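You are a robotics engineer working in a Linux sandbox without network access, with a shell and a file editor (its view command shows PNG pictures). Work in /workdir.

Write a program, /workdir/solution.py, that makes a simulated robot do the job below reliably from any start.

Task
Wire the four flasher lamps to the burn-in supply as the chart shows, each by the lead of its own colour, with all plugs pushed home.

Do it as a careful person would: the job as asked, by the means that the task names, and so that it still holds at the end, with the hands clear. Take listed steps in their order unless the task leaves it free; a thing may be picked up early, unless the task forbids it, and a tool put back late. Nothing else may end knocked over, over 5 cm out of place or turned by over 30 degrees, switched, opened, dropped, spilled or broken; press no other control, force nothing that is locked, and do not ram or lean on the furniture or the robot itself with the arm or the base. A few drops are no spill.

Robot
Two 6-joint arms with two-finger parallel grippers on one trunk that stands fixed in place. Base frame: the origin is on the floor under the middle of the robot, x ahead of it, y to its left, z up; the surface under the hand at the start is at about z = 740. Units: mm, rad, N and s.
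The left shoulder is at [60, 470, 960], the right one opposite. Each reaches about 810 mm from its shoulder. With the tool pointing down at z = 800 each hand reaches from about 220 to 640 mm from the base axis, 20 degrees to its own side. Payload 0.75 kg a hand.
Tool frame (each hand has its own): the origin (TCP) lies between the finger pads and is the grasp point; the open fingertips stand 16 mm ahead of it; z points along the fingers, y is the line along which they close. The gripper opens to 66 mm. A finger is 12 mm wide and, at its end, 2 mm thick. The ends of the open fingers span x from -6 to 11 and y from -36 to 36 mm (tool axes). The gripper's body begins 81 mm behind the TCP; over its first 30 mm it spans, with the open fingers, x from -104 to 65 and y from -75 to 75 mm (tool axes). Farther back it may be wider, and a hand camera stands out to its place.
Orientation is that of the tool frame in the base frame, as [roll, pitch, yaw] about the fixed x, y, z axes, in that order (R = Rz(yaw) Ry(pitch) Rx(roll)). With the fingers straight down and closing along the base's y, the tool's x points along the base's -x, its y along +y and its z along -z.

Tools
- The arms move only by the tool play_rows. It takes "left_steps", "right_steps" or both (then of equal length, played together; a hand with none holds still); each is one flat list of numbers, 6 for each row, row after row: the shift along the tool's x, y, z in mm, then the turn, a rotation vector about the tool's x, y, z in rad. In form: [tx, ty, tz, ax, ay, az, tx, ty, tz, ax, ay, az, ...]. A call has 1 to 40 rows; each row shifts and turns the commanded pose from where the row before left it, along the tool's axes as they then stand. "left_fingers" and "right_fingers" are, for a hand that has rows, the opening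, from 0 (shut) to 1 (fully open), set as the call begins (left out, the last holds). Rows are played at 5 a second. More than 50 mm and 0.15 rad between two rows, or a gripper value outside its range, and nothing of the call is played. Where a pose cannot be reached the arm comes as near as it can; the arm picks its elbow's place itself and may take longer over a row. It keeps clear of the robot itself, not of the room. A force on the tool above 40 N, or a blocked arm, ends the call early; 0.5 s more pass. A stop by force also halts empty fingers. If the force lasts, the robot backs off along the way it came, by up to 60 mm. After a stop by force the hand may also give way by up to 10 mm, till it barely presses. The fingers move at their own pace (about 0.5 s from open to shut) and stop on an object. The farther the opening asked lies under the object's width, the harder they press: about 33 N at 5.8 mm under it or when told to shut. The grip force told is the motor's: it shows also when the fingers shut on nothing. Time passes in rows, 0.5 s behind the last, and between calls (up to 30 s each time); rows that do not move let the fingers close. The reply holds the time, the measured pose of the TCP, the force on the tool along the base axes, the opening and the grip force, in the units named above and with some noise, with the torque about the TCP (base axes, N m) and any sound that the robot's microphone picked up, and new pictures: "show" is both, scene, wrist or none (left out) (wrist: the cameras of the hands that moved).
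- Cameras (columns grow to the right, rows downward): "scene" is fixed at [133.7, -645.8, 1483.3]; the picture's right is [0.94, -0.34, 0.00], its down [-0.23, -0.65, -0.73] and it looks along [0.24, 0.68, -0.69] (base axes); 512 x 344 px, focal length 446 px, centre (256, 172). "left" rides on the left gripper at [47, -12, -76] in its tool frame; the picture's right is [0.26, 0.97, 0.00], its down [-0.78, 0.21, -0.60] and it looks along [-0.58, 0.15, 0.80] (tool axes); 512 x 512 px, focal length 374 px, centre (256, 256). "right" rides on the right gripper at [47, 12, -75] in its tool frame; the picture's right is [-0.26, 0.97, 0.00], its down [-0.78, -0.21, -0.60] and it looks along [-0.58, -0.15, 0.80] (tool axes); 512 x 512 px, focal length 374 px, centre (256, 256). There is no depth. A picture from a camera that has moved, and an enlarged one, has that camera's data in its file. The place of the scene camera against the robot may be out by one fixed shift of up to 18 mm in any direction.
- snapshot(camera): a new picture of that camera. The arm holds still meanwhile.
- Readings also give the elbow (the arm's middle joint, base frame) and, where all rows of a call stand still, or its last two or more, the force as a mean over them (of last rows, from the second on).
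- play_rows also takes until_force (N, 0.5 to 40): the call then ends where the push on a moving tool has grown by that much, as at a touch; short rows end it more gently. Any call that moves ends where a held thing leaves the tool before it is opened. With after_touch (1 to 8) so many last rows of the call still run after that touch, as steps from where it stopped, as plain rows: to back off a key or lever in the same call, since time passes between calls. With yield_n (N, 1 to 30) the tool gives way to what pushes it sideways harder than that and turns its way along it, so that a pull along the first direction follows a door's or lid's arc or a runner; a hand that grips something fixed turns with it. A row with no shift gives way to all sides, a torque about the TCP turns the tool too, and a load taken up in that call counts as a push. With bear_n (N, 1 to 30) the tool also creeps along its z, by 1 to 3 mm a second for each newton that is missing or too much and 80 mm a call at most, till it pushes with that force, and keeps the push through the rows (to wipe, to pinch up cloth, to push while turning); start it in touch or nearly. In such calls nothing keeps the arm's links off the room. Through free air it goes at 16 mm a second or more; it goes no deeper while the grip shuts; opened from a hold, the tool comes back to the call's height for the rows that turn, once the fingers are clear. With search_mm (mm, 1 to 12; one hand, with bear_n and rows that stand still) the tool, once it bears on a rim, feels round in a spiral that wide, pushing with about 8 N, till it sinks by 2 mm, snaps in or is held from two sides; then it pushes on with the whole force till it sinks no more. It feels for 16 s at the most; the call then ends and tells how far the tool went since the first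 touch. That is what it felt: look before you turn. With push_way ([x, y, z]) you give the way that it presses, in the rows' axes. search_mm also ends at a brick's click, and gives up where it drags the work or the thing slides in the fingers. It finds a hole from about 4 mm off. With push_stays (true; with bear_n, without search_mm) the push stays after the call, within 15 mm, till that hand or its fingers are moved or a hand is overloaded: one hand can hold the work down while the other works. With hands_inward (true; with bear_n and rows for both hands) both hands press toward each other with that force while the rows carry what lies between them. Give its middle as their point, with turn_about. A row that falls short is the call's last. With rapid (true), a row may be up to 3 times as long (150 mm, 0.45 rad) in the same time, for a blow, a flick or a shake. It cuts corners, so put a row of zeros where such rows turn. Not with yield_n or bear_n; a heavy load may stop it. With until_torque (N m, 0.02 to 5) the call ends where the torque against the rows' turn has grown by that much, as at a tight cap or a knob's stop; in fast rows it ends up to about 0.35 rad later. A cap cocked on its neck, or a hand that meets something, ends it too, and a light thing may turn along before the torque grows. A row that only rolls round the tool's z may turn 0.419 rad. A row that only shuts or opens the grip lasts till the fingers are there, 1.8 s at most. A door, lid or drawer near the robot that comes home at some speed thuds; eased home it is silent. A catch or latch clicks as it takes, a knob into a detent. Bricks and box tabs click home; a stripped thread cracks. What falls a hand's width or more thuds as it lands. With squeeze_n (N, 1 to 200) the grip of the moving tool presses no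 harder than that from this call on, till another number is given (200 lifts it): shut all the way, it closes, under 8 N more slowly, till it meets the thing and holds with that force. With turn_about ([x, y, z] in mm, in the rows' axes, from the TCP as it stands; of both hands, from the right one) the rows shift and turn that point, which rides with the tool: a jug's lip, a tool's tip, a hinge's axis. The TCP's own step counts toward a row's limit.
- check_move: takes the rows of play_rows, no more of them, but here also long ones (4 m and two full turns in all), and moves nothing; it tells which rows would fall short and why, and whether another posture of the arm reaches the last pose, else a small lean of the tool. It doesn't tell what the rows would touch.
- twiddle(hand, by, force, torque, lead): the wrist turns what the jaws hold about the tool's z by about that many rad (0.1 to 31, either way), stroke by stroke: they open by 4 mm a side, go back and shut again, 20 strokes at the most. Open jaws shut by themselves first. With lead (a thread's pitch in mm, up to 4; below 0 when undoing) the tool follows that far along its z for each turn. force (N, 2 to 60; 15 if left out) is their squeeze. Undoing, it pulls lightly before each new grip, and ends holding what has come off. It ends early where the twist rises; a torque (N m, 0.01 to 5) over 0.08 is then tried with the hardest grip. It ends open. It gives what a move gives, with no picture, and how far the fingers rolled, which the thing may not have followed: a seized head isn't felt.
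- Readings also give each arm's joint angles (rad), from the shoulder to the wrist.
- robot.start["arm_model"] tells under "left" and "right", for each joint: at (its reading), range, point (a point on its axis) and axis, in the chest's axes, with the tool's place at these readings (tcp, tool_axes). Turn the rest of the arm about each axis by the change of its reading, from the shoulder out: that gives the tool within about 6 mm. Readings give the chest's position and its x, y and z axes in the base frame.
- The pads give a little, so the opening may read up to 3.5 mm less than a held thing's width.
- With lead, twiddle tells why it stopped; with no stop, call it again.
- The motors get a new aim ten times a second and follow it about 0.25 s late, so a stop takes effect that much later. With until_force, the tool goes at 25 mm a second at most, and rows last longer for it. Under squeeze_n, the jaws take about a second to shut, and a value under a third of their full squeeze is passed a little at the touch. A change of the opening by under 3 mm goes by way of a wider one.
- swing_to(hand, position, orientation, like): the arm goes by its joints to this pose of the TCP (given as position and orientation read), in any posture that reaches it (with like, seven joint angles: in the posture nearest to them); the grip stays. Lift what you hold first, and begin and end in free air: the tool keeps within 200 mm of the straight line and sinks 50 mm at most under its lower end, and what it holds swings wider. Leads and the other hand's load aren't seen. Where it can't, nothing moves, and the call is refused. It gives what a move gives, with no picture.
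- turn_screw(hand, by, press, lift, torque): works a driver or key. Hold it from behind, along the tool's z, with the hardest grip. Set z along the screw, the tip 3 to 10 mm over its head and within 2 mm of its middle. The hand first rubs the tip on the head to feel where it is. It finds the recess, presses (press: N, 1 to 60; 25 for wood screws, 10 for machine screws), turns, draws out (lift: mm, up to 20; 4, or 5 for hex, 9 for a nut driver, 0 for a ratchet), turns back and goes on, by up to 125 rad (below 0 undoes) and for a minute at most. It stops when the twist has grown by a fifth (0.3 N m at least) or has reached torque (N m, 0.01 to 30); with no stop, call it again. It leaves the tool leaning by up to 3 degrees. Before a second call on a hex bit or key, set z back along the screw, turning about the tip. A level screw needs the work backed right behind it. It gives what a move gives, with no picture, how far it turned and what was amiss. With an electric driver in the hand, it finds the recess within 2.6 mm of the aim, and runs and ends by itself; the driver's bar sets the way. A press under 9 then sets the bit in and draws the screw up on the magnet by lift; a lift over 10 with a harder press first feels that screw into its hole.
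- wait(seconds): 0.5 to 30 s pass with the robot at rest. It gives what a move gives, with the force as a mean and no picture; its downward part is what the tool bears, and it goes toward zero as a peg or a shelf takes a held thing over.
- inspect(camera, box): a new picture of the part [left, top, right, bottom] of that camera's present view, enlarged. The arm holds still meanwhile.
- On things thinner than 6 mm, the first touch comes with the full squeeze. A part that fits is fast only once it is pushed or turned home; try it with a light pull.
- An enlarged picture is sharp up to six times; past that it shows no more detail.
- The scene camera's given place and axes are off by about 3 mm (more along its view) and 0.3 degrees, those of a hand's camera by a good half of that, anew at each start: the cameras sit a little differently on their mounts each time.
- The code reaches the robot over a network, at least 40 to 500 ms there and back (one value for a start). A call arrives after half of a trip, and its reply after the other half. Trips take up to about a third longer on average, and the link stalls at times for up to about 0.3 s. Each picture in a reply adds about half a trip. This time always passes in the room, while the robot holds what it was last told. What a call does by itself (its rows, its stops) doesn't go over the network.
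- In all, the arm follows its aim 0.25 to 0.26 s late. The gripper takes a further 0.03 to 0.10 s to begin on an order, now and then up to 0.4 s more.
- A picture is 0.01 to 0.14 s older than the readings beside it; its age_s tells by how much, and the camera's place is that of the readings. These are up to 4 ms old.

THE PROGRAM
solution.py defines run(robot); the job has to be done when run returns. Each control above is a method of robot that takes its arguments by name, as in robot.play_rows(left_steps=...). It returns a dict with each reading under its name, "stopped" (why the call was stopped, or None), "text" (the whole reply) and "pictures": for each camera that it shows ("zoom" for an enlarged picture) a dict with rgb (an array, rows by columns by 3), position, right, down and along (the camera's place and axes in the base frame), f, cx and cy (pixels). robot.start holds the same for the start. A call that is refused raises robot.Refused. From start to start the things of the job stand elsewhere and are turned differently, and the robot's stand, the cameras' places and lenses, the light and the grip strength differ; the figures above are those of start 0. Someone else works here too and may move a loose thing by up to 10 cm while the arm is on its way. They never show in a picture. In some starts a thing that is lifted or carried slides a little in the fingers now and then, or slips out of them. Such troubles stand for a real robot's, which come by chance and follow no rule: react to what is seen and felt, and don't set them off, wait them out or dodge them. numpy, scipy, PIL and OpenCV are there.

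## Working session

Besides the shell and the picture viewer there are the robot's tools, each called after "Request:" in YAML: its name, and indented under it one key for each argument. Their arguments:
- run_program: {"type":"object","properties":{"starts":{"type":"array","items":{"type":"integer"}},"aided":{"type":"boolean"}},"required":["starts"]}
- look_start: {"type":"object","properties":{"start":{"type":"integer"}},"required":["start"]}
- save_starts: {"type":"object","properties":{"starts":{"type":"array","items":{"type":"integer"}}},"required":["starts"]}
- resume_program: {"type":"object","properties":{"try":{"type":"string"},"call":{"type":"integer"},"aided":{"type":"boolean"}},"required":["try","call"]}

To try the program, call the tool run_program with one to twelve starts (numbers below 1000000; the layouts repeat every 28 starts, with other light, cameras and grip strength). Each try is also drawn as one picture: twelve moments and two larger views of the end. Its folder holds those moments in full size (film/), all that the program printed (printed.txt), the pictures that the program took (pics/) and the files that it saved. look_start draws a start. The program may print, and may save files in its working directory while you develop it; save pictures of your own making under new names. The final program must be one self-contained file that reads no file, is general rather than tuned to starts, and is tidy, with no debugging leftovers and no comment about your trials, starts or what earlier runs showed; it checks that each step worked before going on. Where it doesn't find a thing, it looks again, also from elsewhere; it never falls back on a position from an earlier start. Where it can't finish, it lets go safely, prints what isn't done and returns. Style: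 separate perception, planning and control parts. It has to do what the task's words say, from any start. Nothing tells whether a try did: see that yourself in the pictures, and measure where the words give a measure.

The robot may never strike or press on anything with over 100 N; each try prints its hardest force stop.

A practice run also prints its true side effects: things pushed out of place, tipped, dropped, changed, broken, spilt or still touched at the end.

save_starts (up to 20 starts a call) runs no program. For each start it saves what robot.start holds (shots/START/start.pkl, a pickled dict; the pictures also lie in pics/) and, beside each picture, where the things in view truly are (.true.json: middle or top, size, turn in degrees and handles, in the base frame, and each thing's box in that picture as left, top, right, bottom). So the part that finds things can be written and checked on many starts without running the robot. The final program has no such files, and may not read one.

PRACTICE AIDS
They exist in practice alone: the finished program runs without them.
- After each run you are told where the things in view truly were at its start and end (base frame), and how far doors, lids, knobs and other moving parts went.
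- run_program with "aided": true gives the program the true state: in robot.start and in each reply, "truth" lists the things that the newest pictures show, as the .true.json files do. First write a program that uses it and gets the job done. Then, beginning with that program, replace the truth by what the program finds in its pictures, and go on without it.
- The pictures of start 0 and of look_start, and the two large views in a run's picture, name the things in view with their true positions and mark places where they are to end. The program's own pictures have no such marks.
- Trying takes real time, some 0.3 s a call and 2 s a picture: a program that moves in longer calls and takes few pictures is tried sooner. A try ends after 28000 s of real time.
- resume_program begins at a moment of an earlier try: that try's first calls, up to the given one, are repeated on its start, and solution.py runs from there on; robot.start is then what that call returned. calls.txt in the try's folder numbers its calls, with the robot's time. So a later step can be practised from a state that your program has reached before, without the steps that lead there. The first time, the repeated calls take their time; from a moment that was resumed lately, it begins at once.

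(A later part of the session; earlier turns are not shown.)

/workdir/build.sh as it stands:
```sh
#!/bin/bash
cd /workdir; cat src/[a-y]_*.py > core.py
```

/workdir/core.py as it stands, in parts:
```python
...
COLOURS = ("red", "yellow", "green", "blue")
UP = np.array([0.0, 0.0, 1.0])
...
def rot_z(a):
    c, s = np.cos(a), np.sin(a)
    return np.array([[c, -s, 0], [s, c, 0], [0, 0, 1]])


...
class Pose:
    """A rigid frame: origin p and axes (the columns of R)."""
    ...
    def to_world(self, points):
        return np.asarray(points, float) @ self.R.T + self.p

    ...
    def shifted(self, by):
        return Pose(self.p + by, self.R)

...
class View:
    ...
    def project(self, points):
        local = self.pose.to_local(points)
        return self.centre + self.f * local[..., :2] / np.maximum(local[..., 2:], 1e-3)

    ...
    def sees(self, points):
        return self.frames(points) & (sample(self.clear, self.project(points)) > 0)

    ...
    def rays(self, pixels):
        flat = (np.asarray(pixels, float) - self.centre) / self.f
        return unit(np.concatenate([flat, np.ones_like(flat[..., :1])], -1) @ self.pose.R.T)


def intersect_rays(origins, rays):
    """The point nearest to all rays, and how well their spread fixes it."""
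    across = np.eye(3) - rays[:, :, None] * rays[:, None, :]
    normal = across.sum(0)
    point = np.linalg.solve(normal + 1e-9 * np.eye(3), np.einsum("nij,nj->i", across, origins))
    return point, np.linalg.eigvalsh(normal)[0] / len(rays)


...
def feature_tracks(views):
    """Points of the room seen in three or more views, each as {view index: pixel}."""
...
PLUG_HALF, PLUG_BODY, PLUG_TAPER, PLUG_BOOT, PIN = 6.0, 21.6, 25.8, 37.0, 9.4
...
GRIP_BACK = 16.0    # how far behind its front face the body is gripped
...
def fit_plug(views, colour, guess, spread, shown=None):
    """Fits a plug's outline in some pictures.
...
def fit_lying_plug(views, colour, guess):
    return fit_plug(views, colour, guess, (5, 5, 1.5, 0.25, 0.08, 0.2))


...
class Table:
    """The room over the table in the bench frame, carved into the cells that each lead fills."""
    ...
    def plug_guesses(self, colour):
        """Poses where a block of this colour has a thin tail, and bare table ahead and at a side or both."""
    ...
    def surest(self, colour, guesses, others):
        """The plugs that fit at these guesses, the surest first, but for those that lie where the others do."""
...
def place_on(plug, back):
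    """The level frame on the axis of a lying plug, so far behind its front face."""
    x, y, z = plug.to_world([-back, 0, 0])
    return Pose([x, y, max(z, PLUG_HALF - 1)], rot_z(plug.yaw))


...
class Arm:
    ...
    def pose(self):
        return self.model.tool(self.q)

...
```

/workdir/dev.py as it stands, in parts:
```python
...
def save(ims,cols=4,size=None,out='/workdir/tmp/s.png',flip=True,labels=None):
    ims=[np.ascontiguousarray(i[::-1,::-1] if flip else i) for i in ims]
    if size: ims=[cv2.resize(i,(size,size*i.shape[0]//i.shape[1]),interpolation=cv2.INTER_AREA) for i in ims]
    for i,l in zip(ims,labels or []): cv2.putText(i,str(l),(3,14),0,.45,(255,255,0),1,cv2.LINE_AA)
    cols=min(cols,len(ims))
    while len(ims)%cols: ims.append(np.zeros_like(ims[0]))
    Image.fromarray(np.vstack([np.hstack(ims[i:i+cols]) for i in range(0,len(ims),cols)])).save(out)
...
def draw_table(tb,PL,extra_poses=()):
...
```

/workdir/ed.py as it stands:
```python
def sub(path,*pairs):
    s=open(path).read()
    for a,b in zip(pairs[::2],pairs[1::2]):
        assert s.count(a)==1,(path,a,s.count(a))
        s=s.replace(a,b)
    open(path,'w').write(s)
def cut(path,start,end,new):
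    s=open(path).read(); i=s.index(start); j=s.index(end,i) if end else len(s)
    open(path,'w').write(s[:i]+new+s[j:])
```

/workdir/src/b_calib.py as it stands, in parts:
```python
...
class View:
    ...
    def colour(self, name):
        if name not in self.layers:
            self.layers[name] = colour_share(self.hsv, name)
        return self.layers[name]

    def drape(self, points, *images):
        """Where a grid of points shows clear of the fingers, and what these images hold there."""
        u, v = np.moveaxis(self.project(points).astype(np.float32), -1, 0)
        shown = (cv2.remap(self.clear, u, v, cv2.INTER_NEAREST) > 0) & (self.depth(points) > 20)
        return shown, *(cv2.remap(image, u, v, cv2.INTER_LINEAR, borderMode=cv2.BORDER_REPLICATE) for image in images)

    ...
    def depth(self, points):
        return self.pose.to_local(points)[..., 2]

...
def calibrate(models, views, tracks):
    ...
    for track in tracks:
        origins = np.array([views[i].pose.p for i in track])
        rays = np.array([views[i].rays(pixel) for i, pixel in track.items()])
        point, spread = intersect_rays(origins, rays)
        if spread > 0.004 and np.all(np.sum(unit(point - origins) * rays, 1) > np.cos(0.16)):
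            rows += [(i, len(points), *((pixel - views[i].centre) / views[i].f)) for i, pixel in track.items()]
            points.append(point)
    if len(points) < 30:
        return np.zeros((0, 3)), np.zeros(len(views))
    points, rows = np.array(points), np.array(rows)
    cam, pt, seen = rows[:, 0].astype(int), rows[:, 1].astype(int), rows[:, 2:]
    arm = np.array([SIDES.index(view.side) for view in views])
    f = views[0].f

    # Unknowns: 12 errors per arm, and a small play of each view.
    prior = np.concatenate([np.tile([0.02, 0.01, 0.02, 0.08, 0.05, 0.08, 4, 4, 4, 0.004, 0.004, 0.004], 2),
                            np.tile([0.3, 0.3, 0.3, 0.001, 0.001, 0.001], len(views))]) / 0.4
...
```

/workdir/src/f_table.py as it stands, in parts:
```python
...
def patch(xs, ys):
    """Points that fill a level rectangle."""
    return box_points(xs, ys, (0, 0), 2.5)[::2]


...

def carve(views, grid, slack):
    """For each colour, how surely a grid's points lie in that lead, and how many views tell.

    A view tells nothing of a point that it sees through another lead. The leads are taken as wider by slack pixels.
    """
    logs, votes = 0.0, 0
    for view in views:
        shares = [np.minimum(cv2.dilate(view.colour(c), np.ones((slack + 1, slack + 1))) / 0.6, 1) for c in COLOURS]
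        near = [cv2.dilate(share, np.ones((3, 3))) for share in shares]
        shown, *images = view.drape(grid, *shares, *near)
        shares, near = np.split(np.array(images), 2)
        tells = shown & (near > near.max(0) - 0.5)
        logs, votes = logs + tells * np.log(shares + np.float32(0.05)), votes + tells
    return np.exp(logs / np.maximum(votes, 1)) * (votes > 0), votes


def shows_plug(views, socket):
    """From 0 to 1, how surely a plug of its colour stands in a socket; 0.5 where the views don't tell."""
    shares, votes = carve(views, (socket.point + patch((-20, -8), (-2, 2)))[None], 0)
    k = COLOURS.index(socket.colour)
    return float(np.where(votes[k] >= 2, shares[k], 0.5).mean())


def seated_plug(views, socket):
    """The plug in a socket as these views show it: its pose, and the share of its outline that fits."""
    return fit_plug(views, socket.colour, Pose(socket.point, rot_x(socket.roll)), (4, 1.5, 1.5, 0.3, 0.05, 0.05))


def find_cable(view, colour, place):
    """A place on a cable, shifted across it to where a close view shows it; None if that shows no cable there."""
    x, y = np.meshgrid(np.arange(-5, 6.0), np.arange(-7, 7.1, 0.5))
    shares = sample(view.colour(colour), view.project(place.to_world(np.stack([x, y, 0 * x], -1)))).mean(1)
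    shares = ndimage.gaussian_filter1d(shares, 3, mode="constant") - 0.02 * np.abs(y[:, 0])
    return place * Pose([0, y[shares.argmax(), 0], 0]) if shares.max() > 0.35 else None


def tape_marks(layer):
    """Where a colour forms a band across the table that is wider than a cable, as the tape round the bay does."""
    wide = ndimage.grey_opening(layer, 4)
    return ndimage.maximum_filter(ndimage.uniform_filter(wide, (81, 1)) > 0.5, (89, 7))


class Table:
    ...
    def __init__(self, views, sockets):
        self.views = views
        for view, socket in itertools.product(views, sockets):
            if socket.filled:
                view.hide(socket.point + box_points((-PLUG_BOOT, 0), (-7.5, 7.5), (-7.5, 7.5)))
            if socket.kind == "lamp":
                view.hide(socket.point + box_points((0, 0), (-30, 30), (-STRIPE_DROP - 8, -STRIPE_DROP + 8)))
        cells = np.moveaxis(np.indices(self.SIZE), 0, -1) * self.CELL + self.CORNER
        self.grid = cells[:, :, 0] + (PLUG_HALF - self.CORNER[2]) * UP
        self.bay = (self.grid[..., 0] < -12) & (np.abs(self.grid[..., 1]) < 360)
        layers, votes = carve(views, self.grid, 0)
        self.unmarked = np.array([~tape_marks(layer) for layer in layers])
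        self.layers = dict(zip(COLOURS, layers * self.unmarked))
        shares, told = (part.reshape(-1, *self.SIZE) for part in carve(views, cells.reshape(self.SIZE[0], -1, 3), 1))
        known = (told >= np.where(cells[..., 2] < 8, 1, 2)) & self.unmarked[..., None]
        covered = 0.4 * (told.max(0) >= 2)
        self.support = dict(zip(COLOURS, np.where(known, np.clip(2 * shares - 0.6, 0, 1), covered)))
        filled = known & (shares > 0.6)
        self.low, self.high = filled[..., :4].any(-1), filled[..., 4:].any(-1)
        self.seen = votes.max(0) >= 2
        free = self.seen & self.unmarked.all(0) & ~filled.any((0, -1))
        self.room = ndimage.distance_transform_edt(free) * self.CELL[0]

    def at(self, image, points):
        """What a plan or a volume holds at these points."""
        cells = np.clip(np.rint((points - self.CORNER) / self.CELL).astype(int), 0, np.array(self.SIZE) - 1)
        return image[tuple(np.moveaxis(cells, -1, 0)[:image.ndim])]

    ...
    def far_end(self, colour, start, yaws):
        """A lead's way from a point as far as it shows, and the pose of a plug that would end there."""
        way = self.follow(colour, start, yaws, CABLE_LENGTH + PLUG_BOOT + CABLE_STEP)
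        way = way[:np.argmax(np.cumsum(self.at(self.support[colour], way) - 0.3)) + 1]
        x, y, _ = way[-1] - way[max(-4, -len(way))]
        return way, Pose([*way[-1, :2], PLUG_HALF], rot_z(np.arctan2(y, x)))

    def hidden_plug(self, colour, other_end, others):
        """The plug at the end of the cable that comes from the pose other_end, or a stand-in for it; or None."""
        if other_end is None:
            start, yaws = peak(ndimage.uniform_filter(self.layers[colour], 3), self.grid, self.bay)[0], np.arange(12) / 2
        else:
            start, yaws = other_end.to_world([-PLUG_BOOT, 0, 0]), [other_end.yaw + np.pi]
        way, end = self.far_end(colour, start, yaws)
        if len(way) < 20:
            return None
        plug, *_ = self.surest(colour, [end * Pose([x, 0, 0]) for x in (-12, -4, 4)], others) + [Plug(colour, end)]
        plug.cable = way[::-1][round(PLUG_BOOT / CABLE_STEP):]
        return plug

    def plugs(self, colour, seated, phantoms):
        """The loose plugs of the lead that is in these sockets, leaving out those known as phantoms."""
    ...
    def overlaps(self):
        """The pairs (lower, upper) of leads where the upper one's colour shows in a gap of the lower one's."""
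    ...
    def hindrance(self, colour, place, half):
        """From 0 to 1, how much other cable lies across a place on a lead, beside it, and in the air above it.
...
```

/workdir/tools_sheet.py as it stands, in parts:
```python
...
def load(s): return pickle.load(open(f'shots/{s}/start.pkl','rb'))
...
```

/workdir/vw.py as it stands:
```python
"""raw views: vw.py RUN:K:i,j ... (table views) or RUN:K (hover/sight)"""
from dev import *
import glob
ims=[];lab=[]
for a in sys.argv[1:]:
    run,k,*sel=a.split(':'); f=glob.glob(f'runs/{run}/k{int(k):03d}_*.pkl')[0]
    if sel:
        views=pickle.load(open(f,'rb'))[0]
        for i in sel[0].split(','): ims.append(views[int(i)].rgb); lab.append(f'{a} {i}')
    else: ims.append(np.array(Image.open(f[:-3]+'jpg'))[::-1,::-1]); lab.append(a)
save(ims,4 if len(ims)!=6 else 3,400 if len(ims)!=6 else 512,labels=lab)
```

```bash
cd /workdir; python vw.py 024_start18:4 024_start18:16 024_start18:18 024_start4:20 024_start4:27 024_start13:26 024_start15:10 024_start8:13; cp tmp/s.png tmp/s2.png; python - <<'E'
from dev import *
import glob
L=[(18,3),(18,15),(18,17),(4,19),(4,26),(13,25),(15,9),(8,12)]
save([np.array(Image.open(f'runs/024_start{s}/k{k:03d}_table.jpg'))[:300,50:790] for s,k in L],2,flip=False,labels=L)
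E
```

```text
(no output)
```

View /workdir/tmp/s2.png

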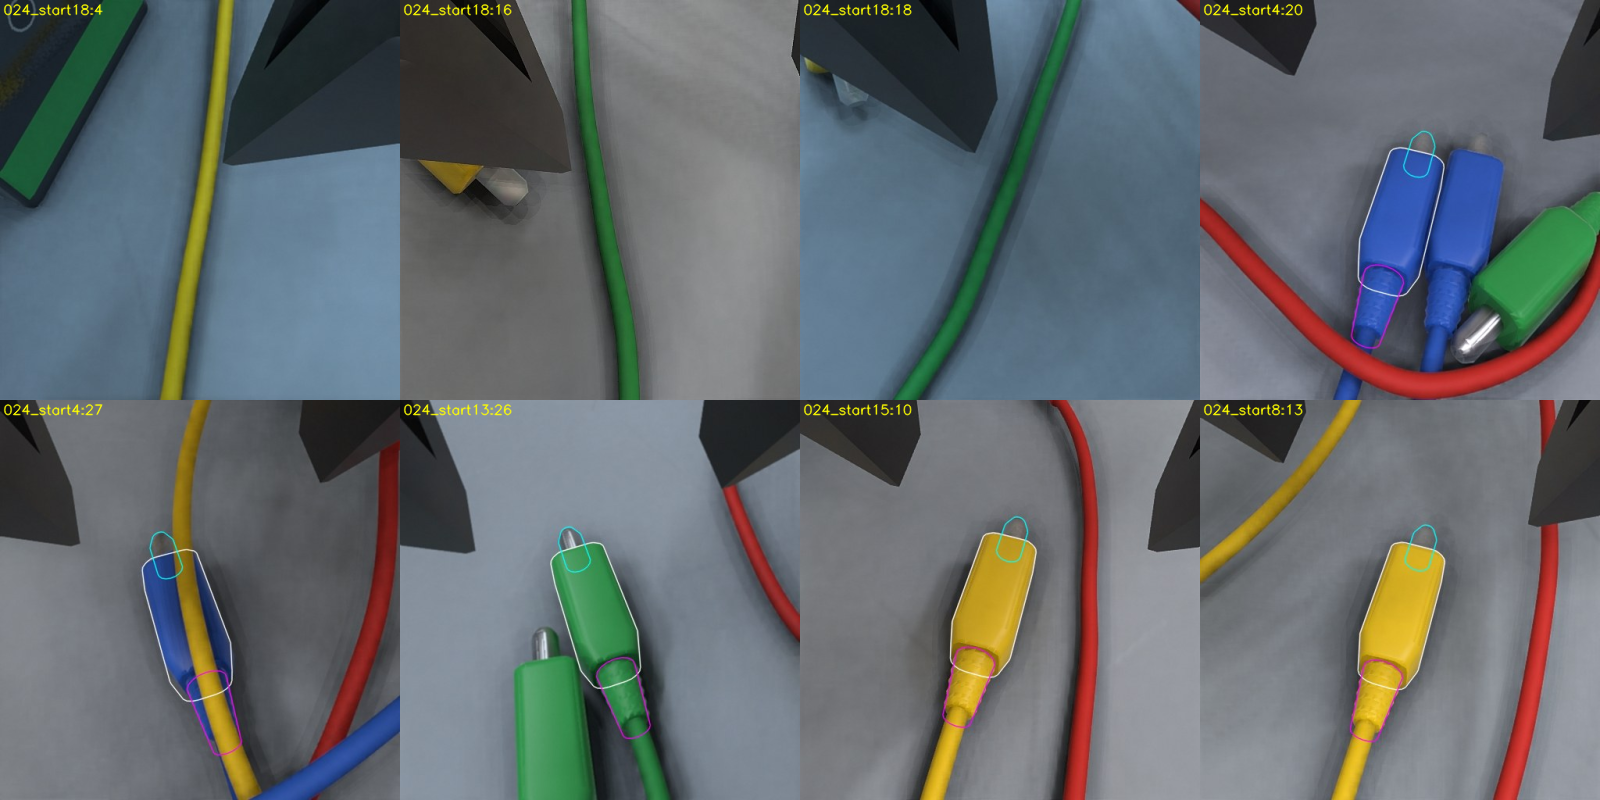

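View /workdir/tmp/s.png

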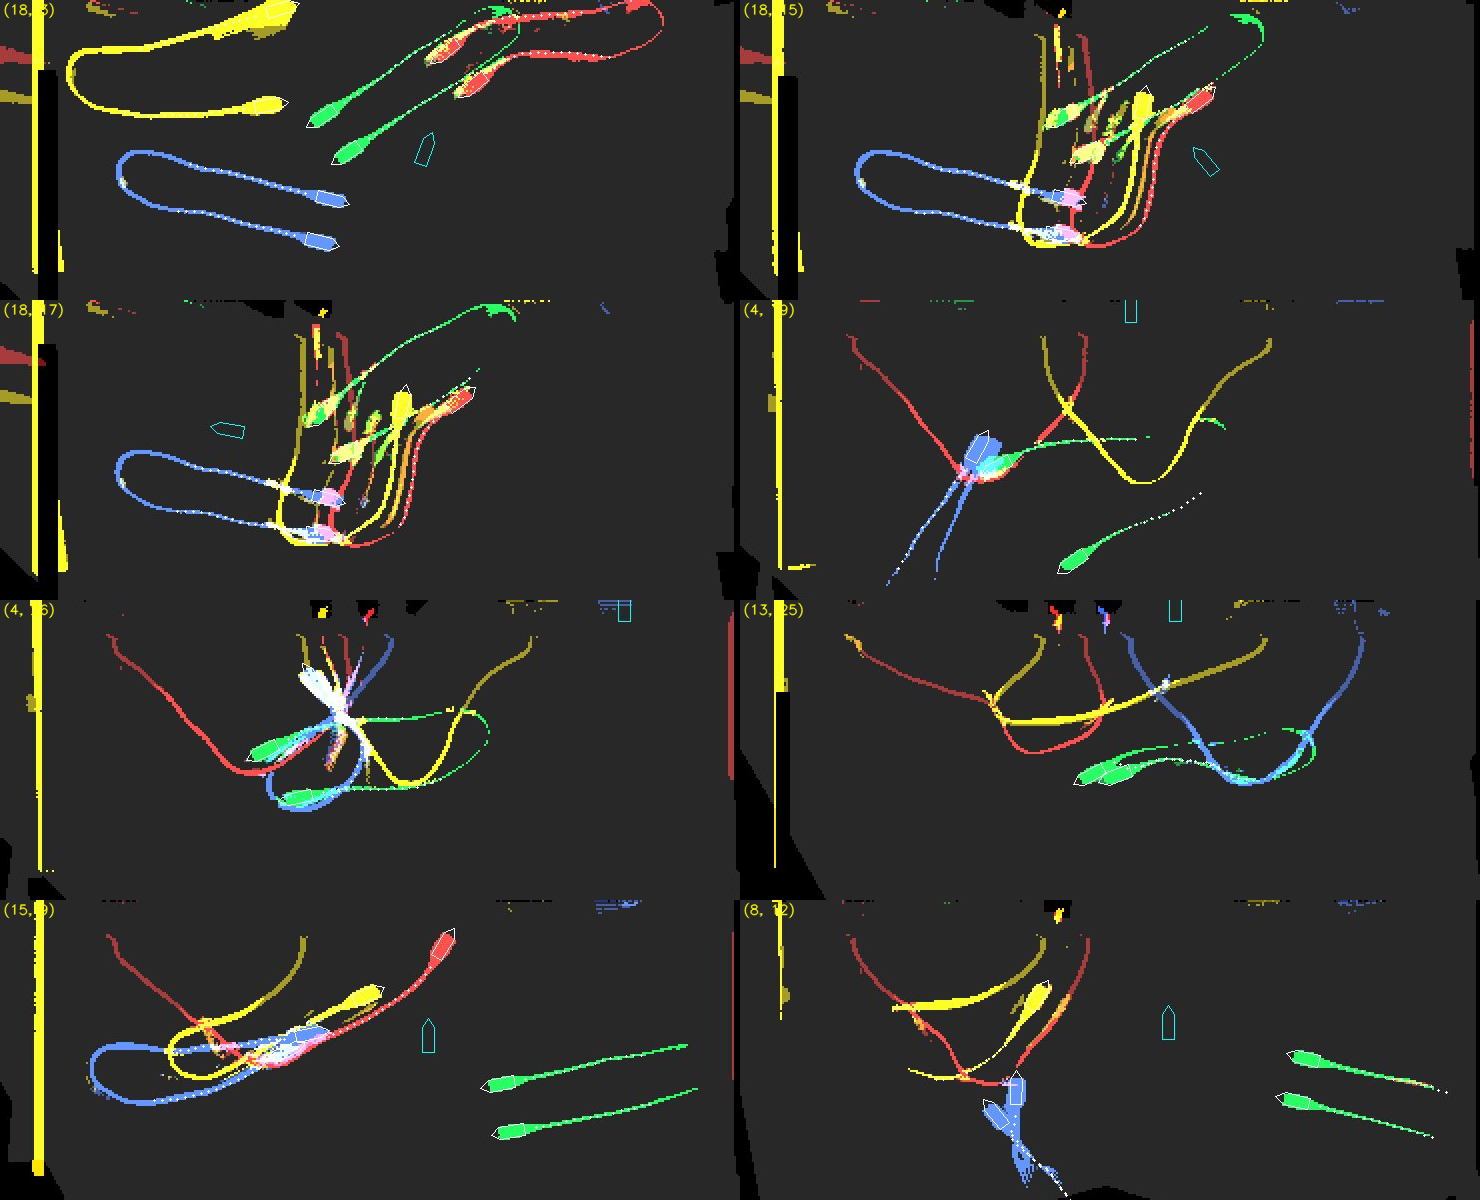

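```bash
cd /workdir; cat > t_cons.py <<'E'
import core; from dev import *
for s in (8,4,18,10,17):
    views,sockets,pl=pickle.load(open(f'runs/024_start{s}/k001_table.pkl','rb'))
    t=time.time(); tr=feature_tracks(views); 
    err=[[] for v in views]; zs=[]
    for k in tr:
        o=np.array([views[i].pose.p for i in k]); r=np.array([views[i].rays(p) for i,p in k.items()])
        P,sp=intersect_rays(o,r)
        if sp>.01 and len({views[i].side for i in k})==2:
            for i,p in k.items(): err[i].append(views[i].project(P)-p)
    print(s,len(tr),round(time.time()-t,1),[(len(e),np.median(e,0).round(1).tolist()) if e else 0 for e in err])
    tb=Table(views,sockets); P=[p for c in COLOURS for p in tb.surest(c,tb.plug_guesses(c),[])[:2]]
    for i,v in enumerate(views):
        d=[];sh=[]
        for p in P:
            if not v.sees(p.pose.p): continue
            q,share=fit_plug([v],p.colour,Pose([*p.pose.p[:2],5.5],rot_z(p.pose.yaw)),(5,5,.01,.1,.02,.1)); d.append(q.p-p.pose.p); sh.append(share)
        print('   ',v.side,v.pose.p.round(),'d',np.median(d,0)[:2],'share',np.round(sh,2))
E
python t_cons.py; python vw.py 024_start8:15 024_start8:14:1,2,4
```

```text
8 27 0.5 [(13, [0.8, 0.0]), (11, [-59.9, 28.7]), (17, [-0.2, 24.0]), (9, [0.8, -0.1]), (13, [0.4, -0.7]), (17, [47.9, 70.5])]Traceback (most recent call last):
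  File "/workdir/t_cons.py", line 16, in <module>
    if not v.sees(p.pose.p): continue
           ~~~~~~^^^^^^^^^^
  File "/workdir/core.py", line 256, in sees
    return self.frames(points) & (sample(self.clear, self.project(points)) > 0)
                                  ~~~~~~^^^^^^^^^^^^^^^^^^^^^^^^^^^^^^^^^^
  File "/workdir/core.py", line 198, in sample
    return ndimage.map_coordinates(image, [pixels[..., 1], pixels[..., 0]], order=1, mode="nearest")
           ~~~~~~~~~~~~~~~~~~~~~~~^^^^^^^^^^^^^^^^^^^^^^^^^^^^^^^^^^^^^^^^^^^^^^^^^^^^^^^^^^^^^^^^^^
    raise RuntimeError('input and output rank must be > 0')
RuntimeError: input and output rank must be > 0
```

View /workdir/tmp/s.png

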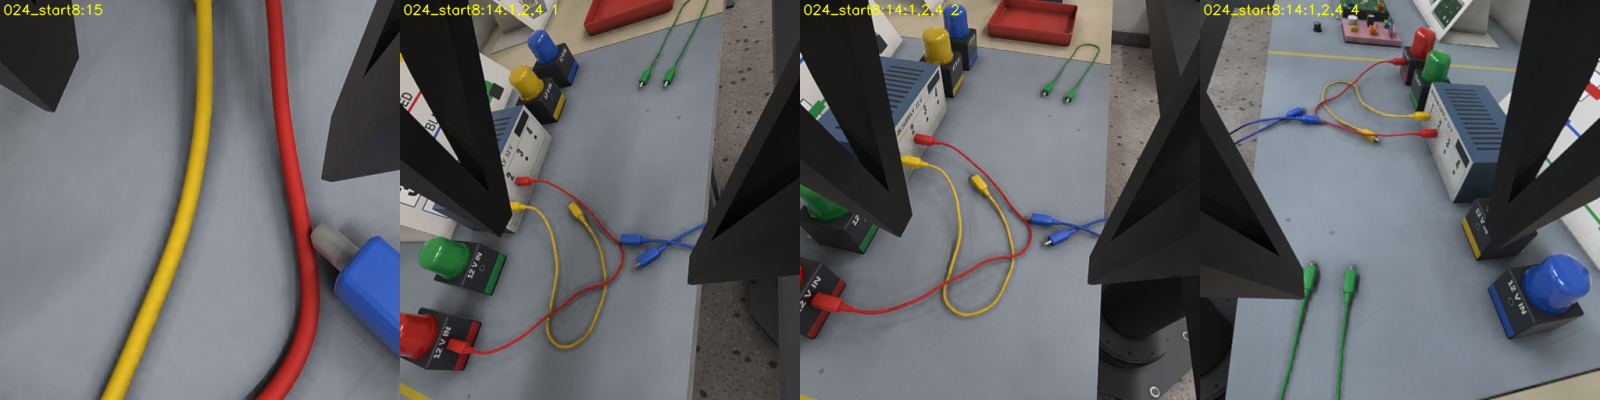

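```bash
cd /workdir; cat > t_cons.py <<'E'
import core; from dev import *
for s in (8,4,18,10):
    views,sockets,pl=pickle.load(open(f'runs/024_start{s}/k001_table.pkl','rb'))
    tb=Table(views,sockets); P=[p for c in COLOURS for p in tb.surest(c,tb.plug_guesses(c),[])[:2]]
    print(s,[round(p.pose.p[2],1).item() for p in P], 'errors',pl.models['left'].errors[:6]*57.3,pl.models['right'].errors[:6]*57.3)
    for i,v in enumerate(views):
        d=[];sh=[]
        for p in P:
            if not v.sees(p.pose.p[None])[0]: continue
            q,share=fit_plug([v],p.colour,Pose([*p.pose.p[:2],5.5],rot_z(p.pose.yaw)),(5,5,.01,.1,.02,.1)); d.append(q.p-p.pose.p); sh.append(share)
        print('   ',v.side,v.pose.p.round(),'d',np.median(d,0)[:2],'share',np.round(sh,2))
E
python t_cons.py; for s in 4 6 8 10 13 15 17 18; do grep "^hover [01]" runs/024_start$s/log.txt | sed 's/\[/ /g;s/\]/ /g' | awk -v s=$s '$2>.7{n++;a+=$3*$3;b+=$4*$4;z+=$6;zz+=$5} END{print s,n,sqrt(a/n),sqrt(b/n),zz/n,z/n}'; done
```

```text
8 [3.7, 3.3, 4.6, 4.4, 2.5, 2.9, 2.5, 1.9] errors [ 2.29  0.11 -0.71 -5.16 -2.67  2.06] [-0.73 -0.59 -0.1   0.74 -0.23 -2.99]
    left [-219.  254.  413.] d [-0.73  0.  ] share [0.97 0.99 1.   1.   0.78 0.8  1.   1.  ]
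    left [-340.  213.  318.] d [-1.4   0.97] share [1.   1.   1.   1.   0.94 0.94 1.   1.  ]
    left [-186.  311.  315.] d [-1.01  2.88] share [0.95 0.94 1.   1.   0.75 0.73 1.   1.  ]
    right [-210. -372.  408.] d [ 0.32 -3.85] share [1.   1.   0.94 0.88 0.97 0.95 0.94 0.93]
    right [-194. -330.  317.] d [ 0.2  -2.07] share [1.   1.   0.89 0.87 0.94 0.93 0.93]
    right [-258. -234.  324.] d [-0.61 -1.49] share [1.   1.   0.97 0.96 1.   1.   0.96 0.98]
4 [4.7, 4.7, 4.4, 4.3, 4.5, 4.5, 4.5, 4.4] errors [ 0.56 -0.25  0.08 -1.54  0.35  1.67] [ 0.37 -0.37  0.01 -1.07  0.89 -1.42]
    left [-211.  360.  417.] d [ 0.8  -1.59] share [0.95 0.87 1.   1.   0.72 0.71 1.   1.  ]
    left [-329.  228.  317.] d [-1.13  0.93] share [0.95 0.95 1.   1.   0.93 0.93 1.   1.  ]
    left [-174.  326.  323.] d [-0.39  1.23] share [0.94 0.96 1.   1.   0.75 0.7  0.99 1.  ]
    right [-204. -273.  410.] d [ 0.32 -1.39] share [1.   1.   0.96 1.   1.   0.99 0.97 0.89]
    right [-251. -312.  320.] d [-0.04 -0.63] share [1.   1.   0.82 0.94 1.   1.   0.89 0.9 ]
    right [-172. -217.  326.] d [-0.12 -0.21] share [1.   1.   0.98 0.96 1.   0.99 0.98 0.96]
18 [4.3, 3.8, 4.9, 4.8, 4.5, 4.2, 5.1, 5.2] errors [-0.46  0.05 -0.58  1.08  1.53 -1.85] [ 1.35  0.44 -0.8  -3.67  0.7   5.51]
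    left [-206.  209.  416.] d [0.53 0.17] share [0.99 0.99 1.   1.   1.   1.  ]
    left [-328.  238.  320.] d [-0.15  0.76] share [0.77 0.82 1.   0.93 0.96 1.   1.  ]
    left [-170.  240.  330.] d [0.09 0.68] share [0.94 0.97 1.   0.99 0.99 1.   0.92]
    right [-210. -416.  412.] d [ 0.12 -1.22] share [1.   1.   0.98 0.97 1.   1.   1.   0.99]
    right [-175. -302.  323.] d [-0.41 -1.39] share [1.   1.   0.98 0.99 1.   1.   0.99 1.  ]
    right [-253. -296.  319.] d [-0.9  -0.83] share [1.   1.   1.   0.99 1.   1.   1.   1.  ]
10 [5.4, 5.2, 4.3, 4.4, 5.3, 5.2, 5.0, 4.3] errors [-1.18 -0.   -0.3   3.82  0.19  1.88] [ 0.14  0.05 -0.36 -1.08  1.19  1.96]
    left [-215.  261.  409.] d [ 0.28 -1.01] share [1.   1.   1.   1.   0.95 0.85 1.   1.  ]
    left [-332.  197.  315.] d [-0.25  0.04] share [1.   1.   1.   1.   0.98 1.   1.  ]
    left [-176.  305.  321.] d [0.15 1.35] share [0.99 0.99 1.   1.   0.94 0.85 1.   1.  ]
    right [-216. -373.  415.] d [0.12 0.81] share [1.   1.   0.93 0.88 0.99 0.99 0.81 0.78]
    right [-176. -331.  325.] d [-0.38 -0.05] share [1.   1.   0.95 0.87 0.98 0.99 0.78 0.78]
    right [-325. -235.  319.] d [-0.41 -0.19] share [1.   1.   0.99 0.99 1.   1.   0.93 0.93]
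4 16 1.66546 1.18927 0.60625 5.74375
6 13 1.56254 1.25606 0.607692 6.22231
8 14 1.81462 0.792825 1.77143 5.37857
10 12 0.35473 0.78475 0.308333 5.4275
13 13 1.28333 1.27762 0.223077 5.64
15 12 0.916515 1.6835 -0.158333 6.10083
17 12 0.527573 0.351188 0.5 5.46917
18 10 0.706399 0.862554 0.91 5.869
```

```bash
cd /workdir; cat > t_cons2.py <<'E'
import core; from dev import *
def align(views, plugs):
    marks=[]
    for plug in plugs:
        level=Pose([*plug.pose.p[:2],PLUG_HALF-.5],rot_z(plug.pose.yaw))
        fits=[fit_plug([v],plug.colour,level,(5,5,.01,.1,.02,.1)) for v in views]
        marks.append([q.to_world([-12,0,0]) if s>.8 else [np.nan]*3 for q,s in fits])
    return np.array(marks)
for s in (8,4,6,15):
    views,sockets,pl=pickle.load(open(f'runs/024_start{s}/k001_table.pkl','rb'))
    tb=Table(views,sockets); P=[p for c in COLOURS for p in tb.surest(c,tb.plug_guesses(c),[])[:2]]
    t=time.time(); m=align(views,P); r=(m-np.nanmean(m,1,keepdims=True))[...,:2]
    r2=r-np.nanmean(r,0)
    print(s,round(time.time()-t,1),'rms',np.sqrt(np.nanmean(r**2,(0,1))),'after shift',np.sqrt(np.nanmean(r2**2,(0,1))),'max',np.nanmax(np.abs(r)),np.nanmax(np.abs(r2)),[round(p.share,2) for p in P])
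    if s==8: print(np.nanmean(m,1)[:,1]); print(r[...,1].T)
    for v,d in zip(views,np.nanmean(r,0)): v.pose=v.pose.shifted([-d[0],-d[1],0])
    print('   ',[(round(b,2),round(a.p[2],1).item()) for a,b in [fit_lying_plug(views,p.colour,p.pose.shifted((6-p.pose.p[2])*UP)) for p in P]])
E
python t_cons2.py
```

```text
8 0.5 rms [0.69 2.43] after shift [0.25 0.77] max 4.975150038388193 1.7520825275526395 [0.94, 0.9, 0.95, 0.91, 0.83, 0.74, 0.87, 0.82]
[ -29.63  -19.91  121.57  119.24 -198.78 -188.8   135.74  143.56]
[[ 0.55  0.4   0.55  0.9    nan   nan  1.52  1.95]
 [ 1.64  2.3   1.34  1.83  1.58  1.7   2.57  2.99]
 [ 3.03  3.43  2.93  3.65   nan   nan  4.33  4.98]
 [-3.16 -3.52 -2.92 -3.43 -1.97 -2.26 -4.25 -4.5 ]
 [-1.3  -1.62 -1.21 -2.09 -0.2    nan -2.05 -2.81]
 [-0.76 -0.99 -0.69 -0.85  0.59  0.56 -2.12 -2.61]]
    [(0.99, 6.3), (0.99, 5.7), (0.96, 7.0), (0.95, 6.6), (0.9, 5.1), (0.86, 5.2), (0.98, 5.3), (0.97, 4.6)]
4 0.5 rms [0.65 1.17] after shift [0.24 0.51] max 2.2394447002362483 1.1089269835013014 [0.96, 0.95, 0.79, 0.78, 0.91, 0.88, 0.89, 0.89]
    [(0.97, 5.4), (0.97, 5.5), (0.96, 5.7), (0.97, 5.8), (0.92, 5.6), (0.91, 5.3), (0.98, 5.7), (0.97, 5.8)]
6 0.5 rms [0.45 1.36] after shift [0.22 0.33] max 2.6097548528108483 0.9724981567921684 [0.95, 0.95, 0.92, 0.92, 0.88, 0.85, 0.93, 0.91]
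    [(0.99, 5.9), (0.99, 5.9), (0.99, 6.1), (0.99, 6.2), (0.97, 5.6), (0.96, 5.5), (0.98, 5.9), (0.97, 5.7)]
15 0.5 rms [0.68 1.35] after shift [0.24 0.51] max 2.900745200799463 1.08301937248305 [0.92, 0.9, 0.9, 0.89, 0.92, 0.89, 0.9, 0.82]
    [(0.98, 5.1), (0.98, 5.5), (1.0, 5.6), (1.0, 5.1), (0.94, 5.8), (0.92, 5.9), (0.99, 6.1), (0.98, 6.4)]
```

```bash
cd /workdir; python - <<'E'
from ed import *
cut('src/f_table.py',"def carve(","def seated_plug(",'''def carve(views, grid, slack):
    """For each colour, from 0 to 1, how surely a grid's points lie in that lead; and how many views show them.

    A view that sees a point through another lead counts for a half-hearted yes. The leads are widened by slack pixels.
    """
    logs, weights, count = 0.0, 1e-6, 0
    for view in views:
        shares = np.array([cv2.dilate(view.colour(c), np.ones((slack + 1, slack + 1))) / 0.5 for c in COLOURS]).clip(0, 1)
        covered = 0.42 * cv2.dilate(shares.max(0), np.ones((2, 2)))
        shown, *shares = view.drape(grid, *np.maximum(shares, covered))
        weight = shown * np.float32(np.minimum(view.f / np.maximum(view.depth(grid), 20), 1))
        logs, weights, count = logs + weight * np.log(np.array(shares) + 0.04), weights + weight, count + shown
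    return np.clip(2 * np.exp(logs / weights) - 0.65, 0, 1) * (count > 0), count


def shows_plug(views, socket):
    """From 0 to 1, how surely a plug of its colour stands in a socket; 0.5 where the views don't tell."""
    shares, count = carve(views, (socket.point + patch((-20, -8), (-2, 2)))[None], 0)
    return float(np.where(count >= 2, shares[COLOURS.index(socket.colour)], 0.5).mean())


def view_shifts(views, plugs):
    """For each view, the shift of its camera with which it sees these lying plugs where the other views do."""
    sums, counts = np.zeros((len(views), 3)), np.ones(len(views))
    for plug in plugs:
        lying = Pose([*plug.pose.p[:2], PLUG_HALF - 0.3], rot_z(plug.pose.yaw))
        fits = [fit_plug([view], plug.colour, lying, (5, 5, 0.01, 0.1, 0.02, 0.1)) for view in views]
        sure = np.array([share > 0.85 for _, share in fits])
        if sure.sum() >= 4 and plug.pose.p[2] < 8:
            middles = np.array([pose.to_world([-PLUG_BODY / 2, 0, 0]) for pose, _ in fits])[sure]
            sums[sure] += middles.mean(0) - middles
            counts += sure
    return sums / np.maximum(counts - 1, 4)[:, None]


''')
cut('src/f_table.py',"        layers, votes = carve(views, self.grid, 0)","    def at(",'''        self.unmarked = np.array([~tape_marks(layer) for layer in carve(views, self.grid * [1, 1, 0], 0)[0]])
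        self.layers = dict(zip(COLOURS, carve(views, self.grid, 0)[0] * self.unmarked))
        shares, count = carve(views, cells.reshape(self.SIZE[0], -1, 3), 1)
        shares, count = shares.reshape(-1, *self.SIZE), count.reshape(self.SIZE)
        shares *= count >= np.where(cells[..., 2] < 8, 1, 2)
        shares[..., :4] = np.minimum(shares[..., :4], np.where(self.unmarked, 1, 0.3)[..., None])
        self.support = dict(zip(COLOURS, shares))
        self.low, self.high = shares[..., :4].max(-1) > 0.65, shares[..., 4:].max(-1) > 0.65
        self.seen = count[..., 0] >= 2
        free = self.seen & (self.unmarked & ~self.low & ~self.high).all(0)
        self.room = ndimage.distance_transform_edt(free) * self.CELL[0]

''')
sub('src/f_table.py',"""    return sums / np.maximum(counts - 1, 4)[:, None]""","""    return sums / np.maximum(counts, 4)[:, None]""","np.ones(len(views))","np.zeros(len(views))",
"""        way = way[:np.argmax(np.cumsum(self.at(self.support[colour], way) - 0.3)) + 1]
""","""        way = way[:np.argmax(np.cumsum(self.at(self.support[colour], way) - 0.35)) + 1]
""","        if len(way) < 20:\n","        if np.sum(self.at(self.support[colour], way) > 0.65) < 12:\n")
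E
./build.sh; cat > t_tab.py <<'E'
import dev,core; from dev import *
core.log=lambda *a:print('   ',*a)
dev.FULL=True
def load(a,align=True):
    run,k=a.split(':'); views,sockets,pl=pickle.load(open(f'runs/{run}/k{int(k):03d}_table.pkl','rb'))
    if run[:3]=='024':
        v0,s0,_=pickle.load(open(f'runs/{run}/k001_table.pkl','rb')); tb=Table(v0,s0)
        sh=view_shifts(v0,[p for c in COLOURS for p in tb.surest(c,tb.plug_guesses(c),[])[:2]])
        for v,d in zip(views,sh): v.pose=v.pose.shifted(d)
    return views,sockets,pl
if __name__=='__main__':
  ims=[];lab=[]
  for a in sys.argv[1:]:
    views,sockets,pl=load(a)
    t=time.time(); tb=Table(views,sockets); t1=time.time()-t
    P=[p for c in COLOURS for p in tb.plugs(c,[s for s in sockets if s.colour==c and s.filled],[])]
    print(a,len(views),round(t1,1),round(time.time()-t,1),' '.join(f'{p.colour[0]}({p.pose.p[0]:.0f},{p.pose.p[1]:.0f},{p.pose.yaw*57.3:.0f}|{p.share:.2f})' for p in P)); tb.overlaps()
    print('    ',[(p.colour[0],tb.hindrance(p.colour,place_on(p.pose,GRIP_BACK),6).round(1).tolist()) for p in P])
    ims.append(draw_table(tb,P)[:300,50:790]); lab.append(a)
  save(ims,2,flip=False,labels=lab)
E
python t_tab.py 024_start18:3 024_start18:15 024_start4:19 024_start4:26 024_start13:25 024_start15:9 024_start8:14 024_start8:26
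```

```text
024_start18:3 6 0.7 6.2 r(-95,-97,129|0.88) r(-61,-69,129|0.82) y(-107,88,-82|0.97) y(-9,77,-73|0.81) g(-163,30,124|0.88) g(-126,54,124|0.87) b(-205,27,-104|0.91) b(-248,38,-104|0.89)
    overlaps {}
     [('r', [0.0, 0.6, 0.0]), ('r', [0.0, 0.9, 0.0]), ('y', [0.0, 0.0, 0.0]), ('y', [0.0, 1.0, 0.0]), ('g', [0.0, 0.0, 0.0]), ('g', [0.0, 0.0, 0.0]), ('b', [0.0, 0.0, 0.0]), ('b', [0.0, 0.0, 0.0])]
024_start18:15 6 0.6 4.6 r(-97,-100,-51|0.88) y(-97,-36,-11|0.93) g(-125,55,120|0.70) g(-161,31,118|0.63) b(-239,38,-98|0.80) b(-205,27,-104|0.71)
    overlaps {'r<y': 14, 'r<g': 2, 'r<b': 7, 'y<r': 18, 'y<g': 2, 'y<b': 15, 'g<r': 54, 'g<y': 25, 'b<r': 34, 'b<y': 69}
     [('r', [0.0, 0.4, 0.0]), ('y', [0.0, 0.6, 0.0]), ('g', [1.0, 0.1, 0.2]), ('g', [1.0, 0.6, 1.0]), ('b', [0.4, 1.0, 1.0]), ('b', [1.0, 0.3, 0.5])]
024_start4:19 10 0.9 3.9 g(-271,44,126|0.75) g(-175,121,118|0.72) b(-142,125,-30|0.55) b(-291,225,146|0.00)
    overlaps {'r<y': 20, 'r<g': 15, 'r<b': 5, 'g<r': 1, 'g<y': 33, 'b<r': 142, 'b<g': 2}
     [('g', [0.0, 0.0, 0.0]), ('g', [0.8, 1.0, 1.0]), ('b', [0.0, 1.0, 0.1]), ('b', [0.0, 0.0, 0.0])]
024_start4:26 6 0.6 2.6 g(-159,114,117|0.88) g(-203,81,102|0.83) b(-74,61,38|0.63)
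    overlaps {'r<b': 2, 'y<b': 6, 'g<y': 4, 'g<b': 27, 'b<r': 22, 'b<y': 25, 'b<g': 16}
     [('g', [0.0, 0.4, 0.0]), ('g', [0.0, 1.0, 0.3]), ('b', [0.7, 0.2, 1.0])]
024_start13:25 6 0.6 2.5 g(-183,2,111|0.74) g(-183,26,119|0.66)
    overlaps {'r<y': 15, 'y<b': 3, 'g<b': 31, 'b<g': 14}
     [('g', [0.0, 1.0, 0.0]), ('g', [0.0, 0.7, 0.0])]
024_start15:9 6 0.6 4.5 r(-39,-80,-31|0.87) y(-94,-7,-65|0.83) g(-237,-131,99|0.86) g(-190,-120,102|0.80) b(-135,49,-80|0.67) b(-150,73,-64|0.50)
    overlaps {'r<y': 8, 'r<b': 4, 'y<r': 53, 'y<b': 6, 'b<r': 65, 'b<y': 85}
     [('r', [0.0, 0.0, 0.0]), ('y', [0.0, 0.0, 0.0]), ('g', [0.0, 0.0, 0.0]), ('g', [0.0, 0.0, 0.0]), ('b', [0.1, 1.0, 0.0]), ('b', [0.7, 1.0, 0.3])]
024_start8:14 6 0.6 4.4 y(-94,45,-42|0.81) g(-160,-185,76|0.82) g(-203,-175,78|0.68) b(-183,91,-0|0.78) b(-210,118,40|0.62)
    overlaps {'r<y': 12, 'y<r': 38}
     [('y', [0.2, 1.0, 0.7]), ('g', [0.0, 0.0, 0.0]), ('g', [0.0, 0.0, 0.0]), ('b', [0.0, 0.1, 0.0]), ('b', [0.0, 1.0, 0.0])]
024_start8:26 10 1.0 4.0 g(-160,-185,76|0.86) g(-202,-175,77|0.70)
    overlaps {'r<y': 4, 'y<r': 1}
     [('g', [0.0, 0.0, 0.0]), ('g', [0.0, 0.0, 0.0])]
```

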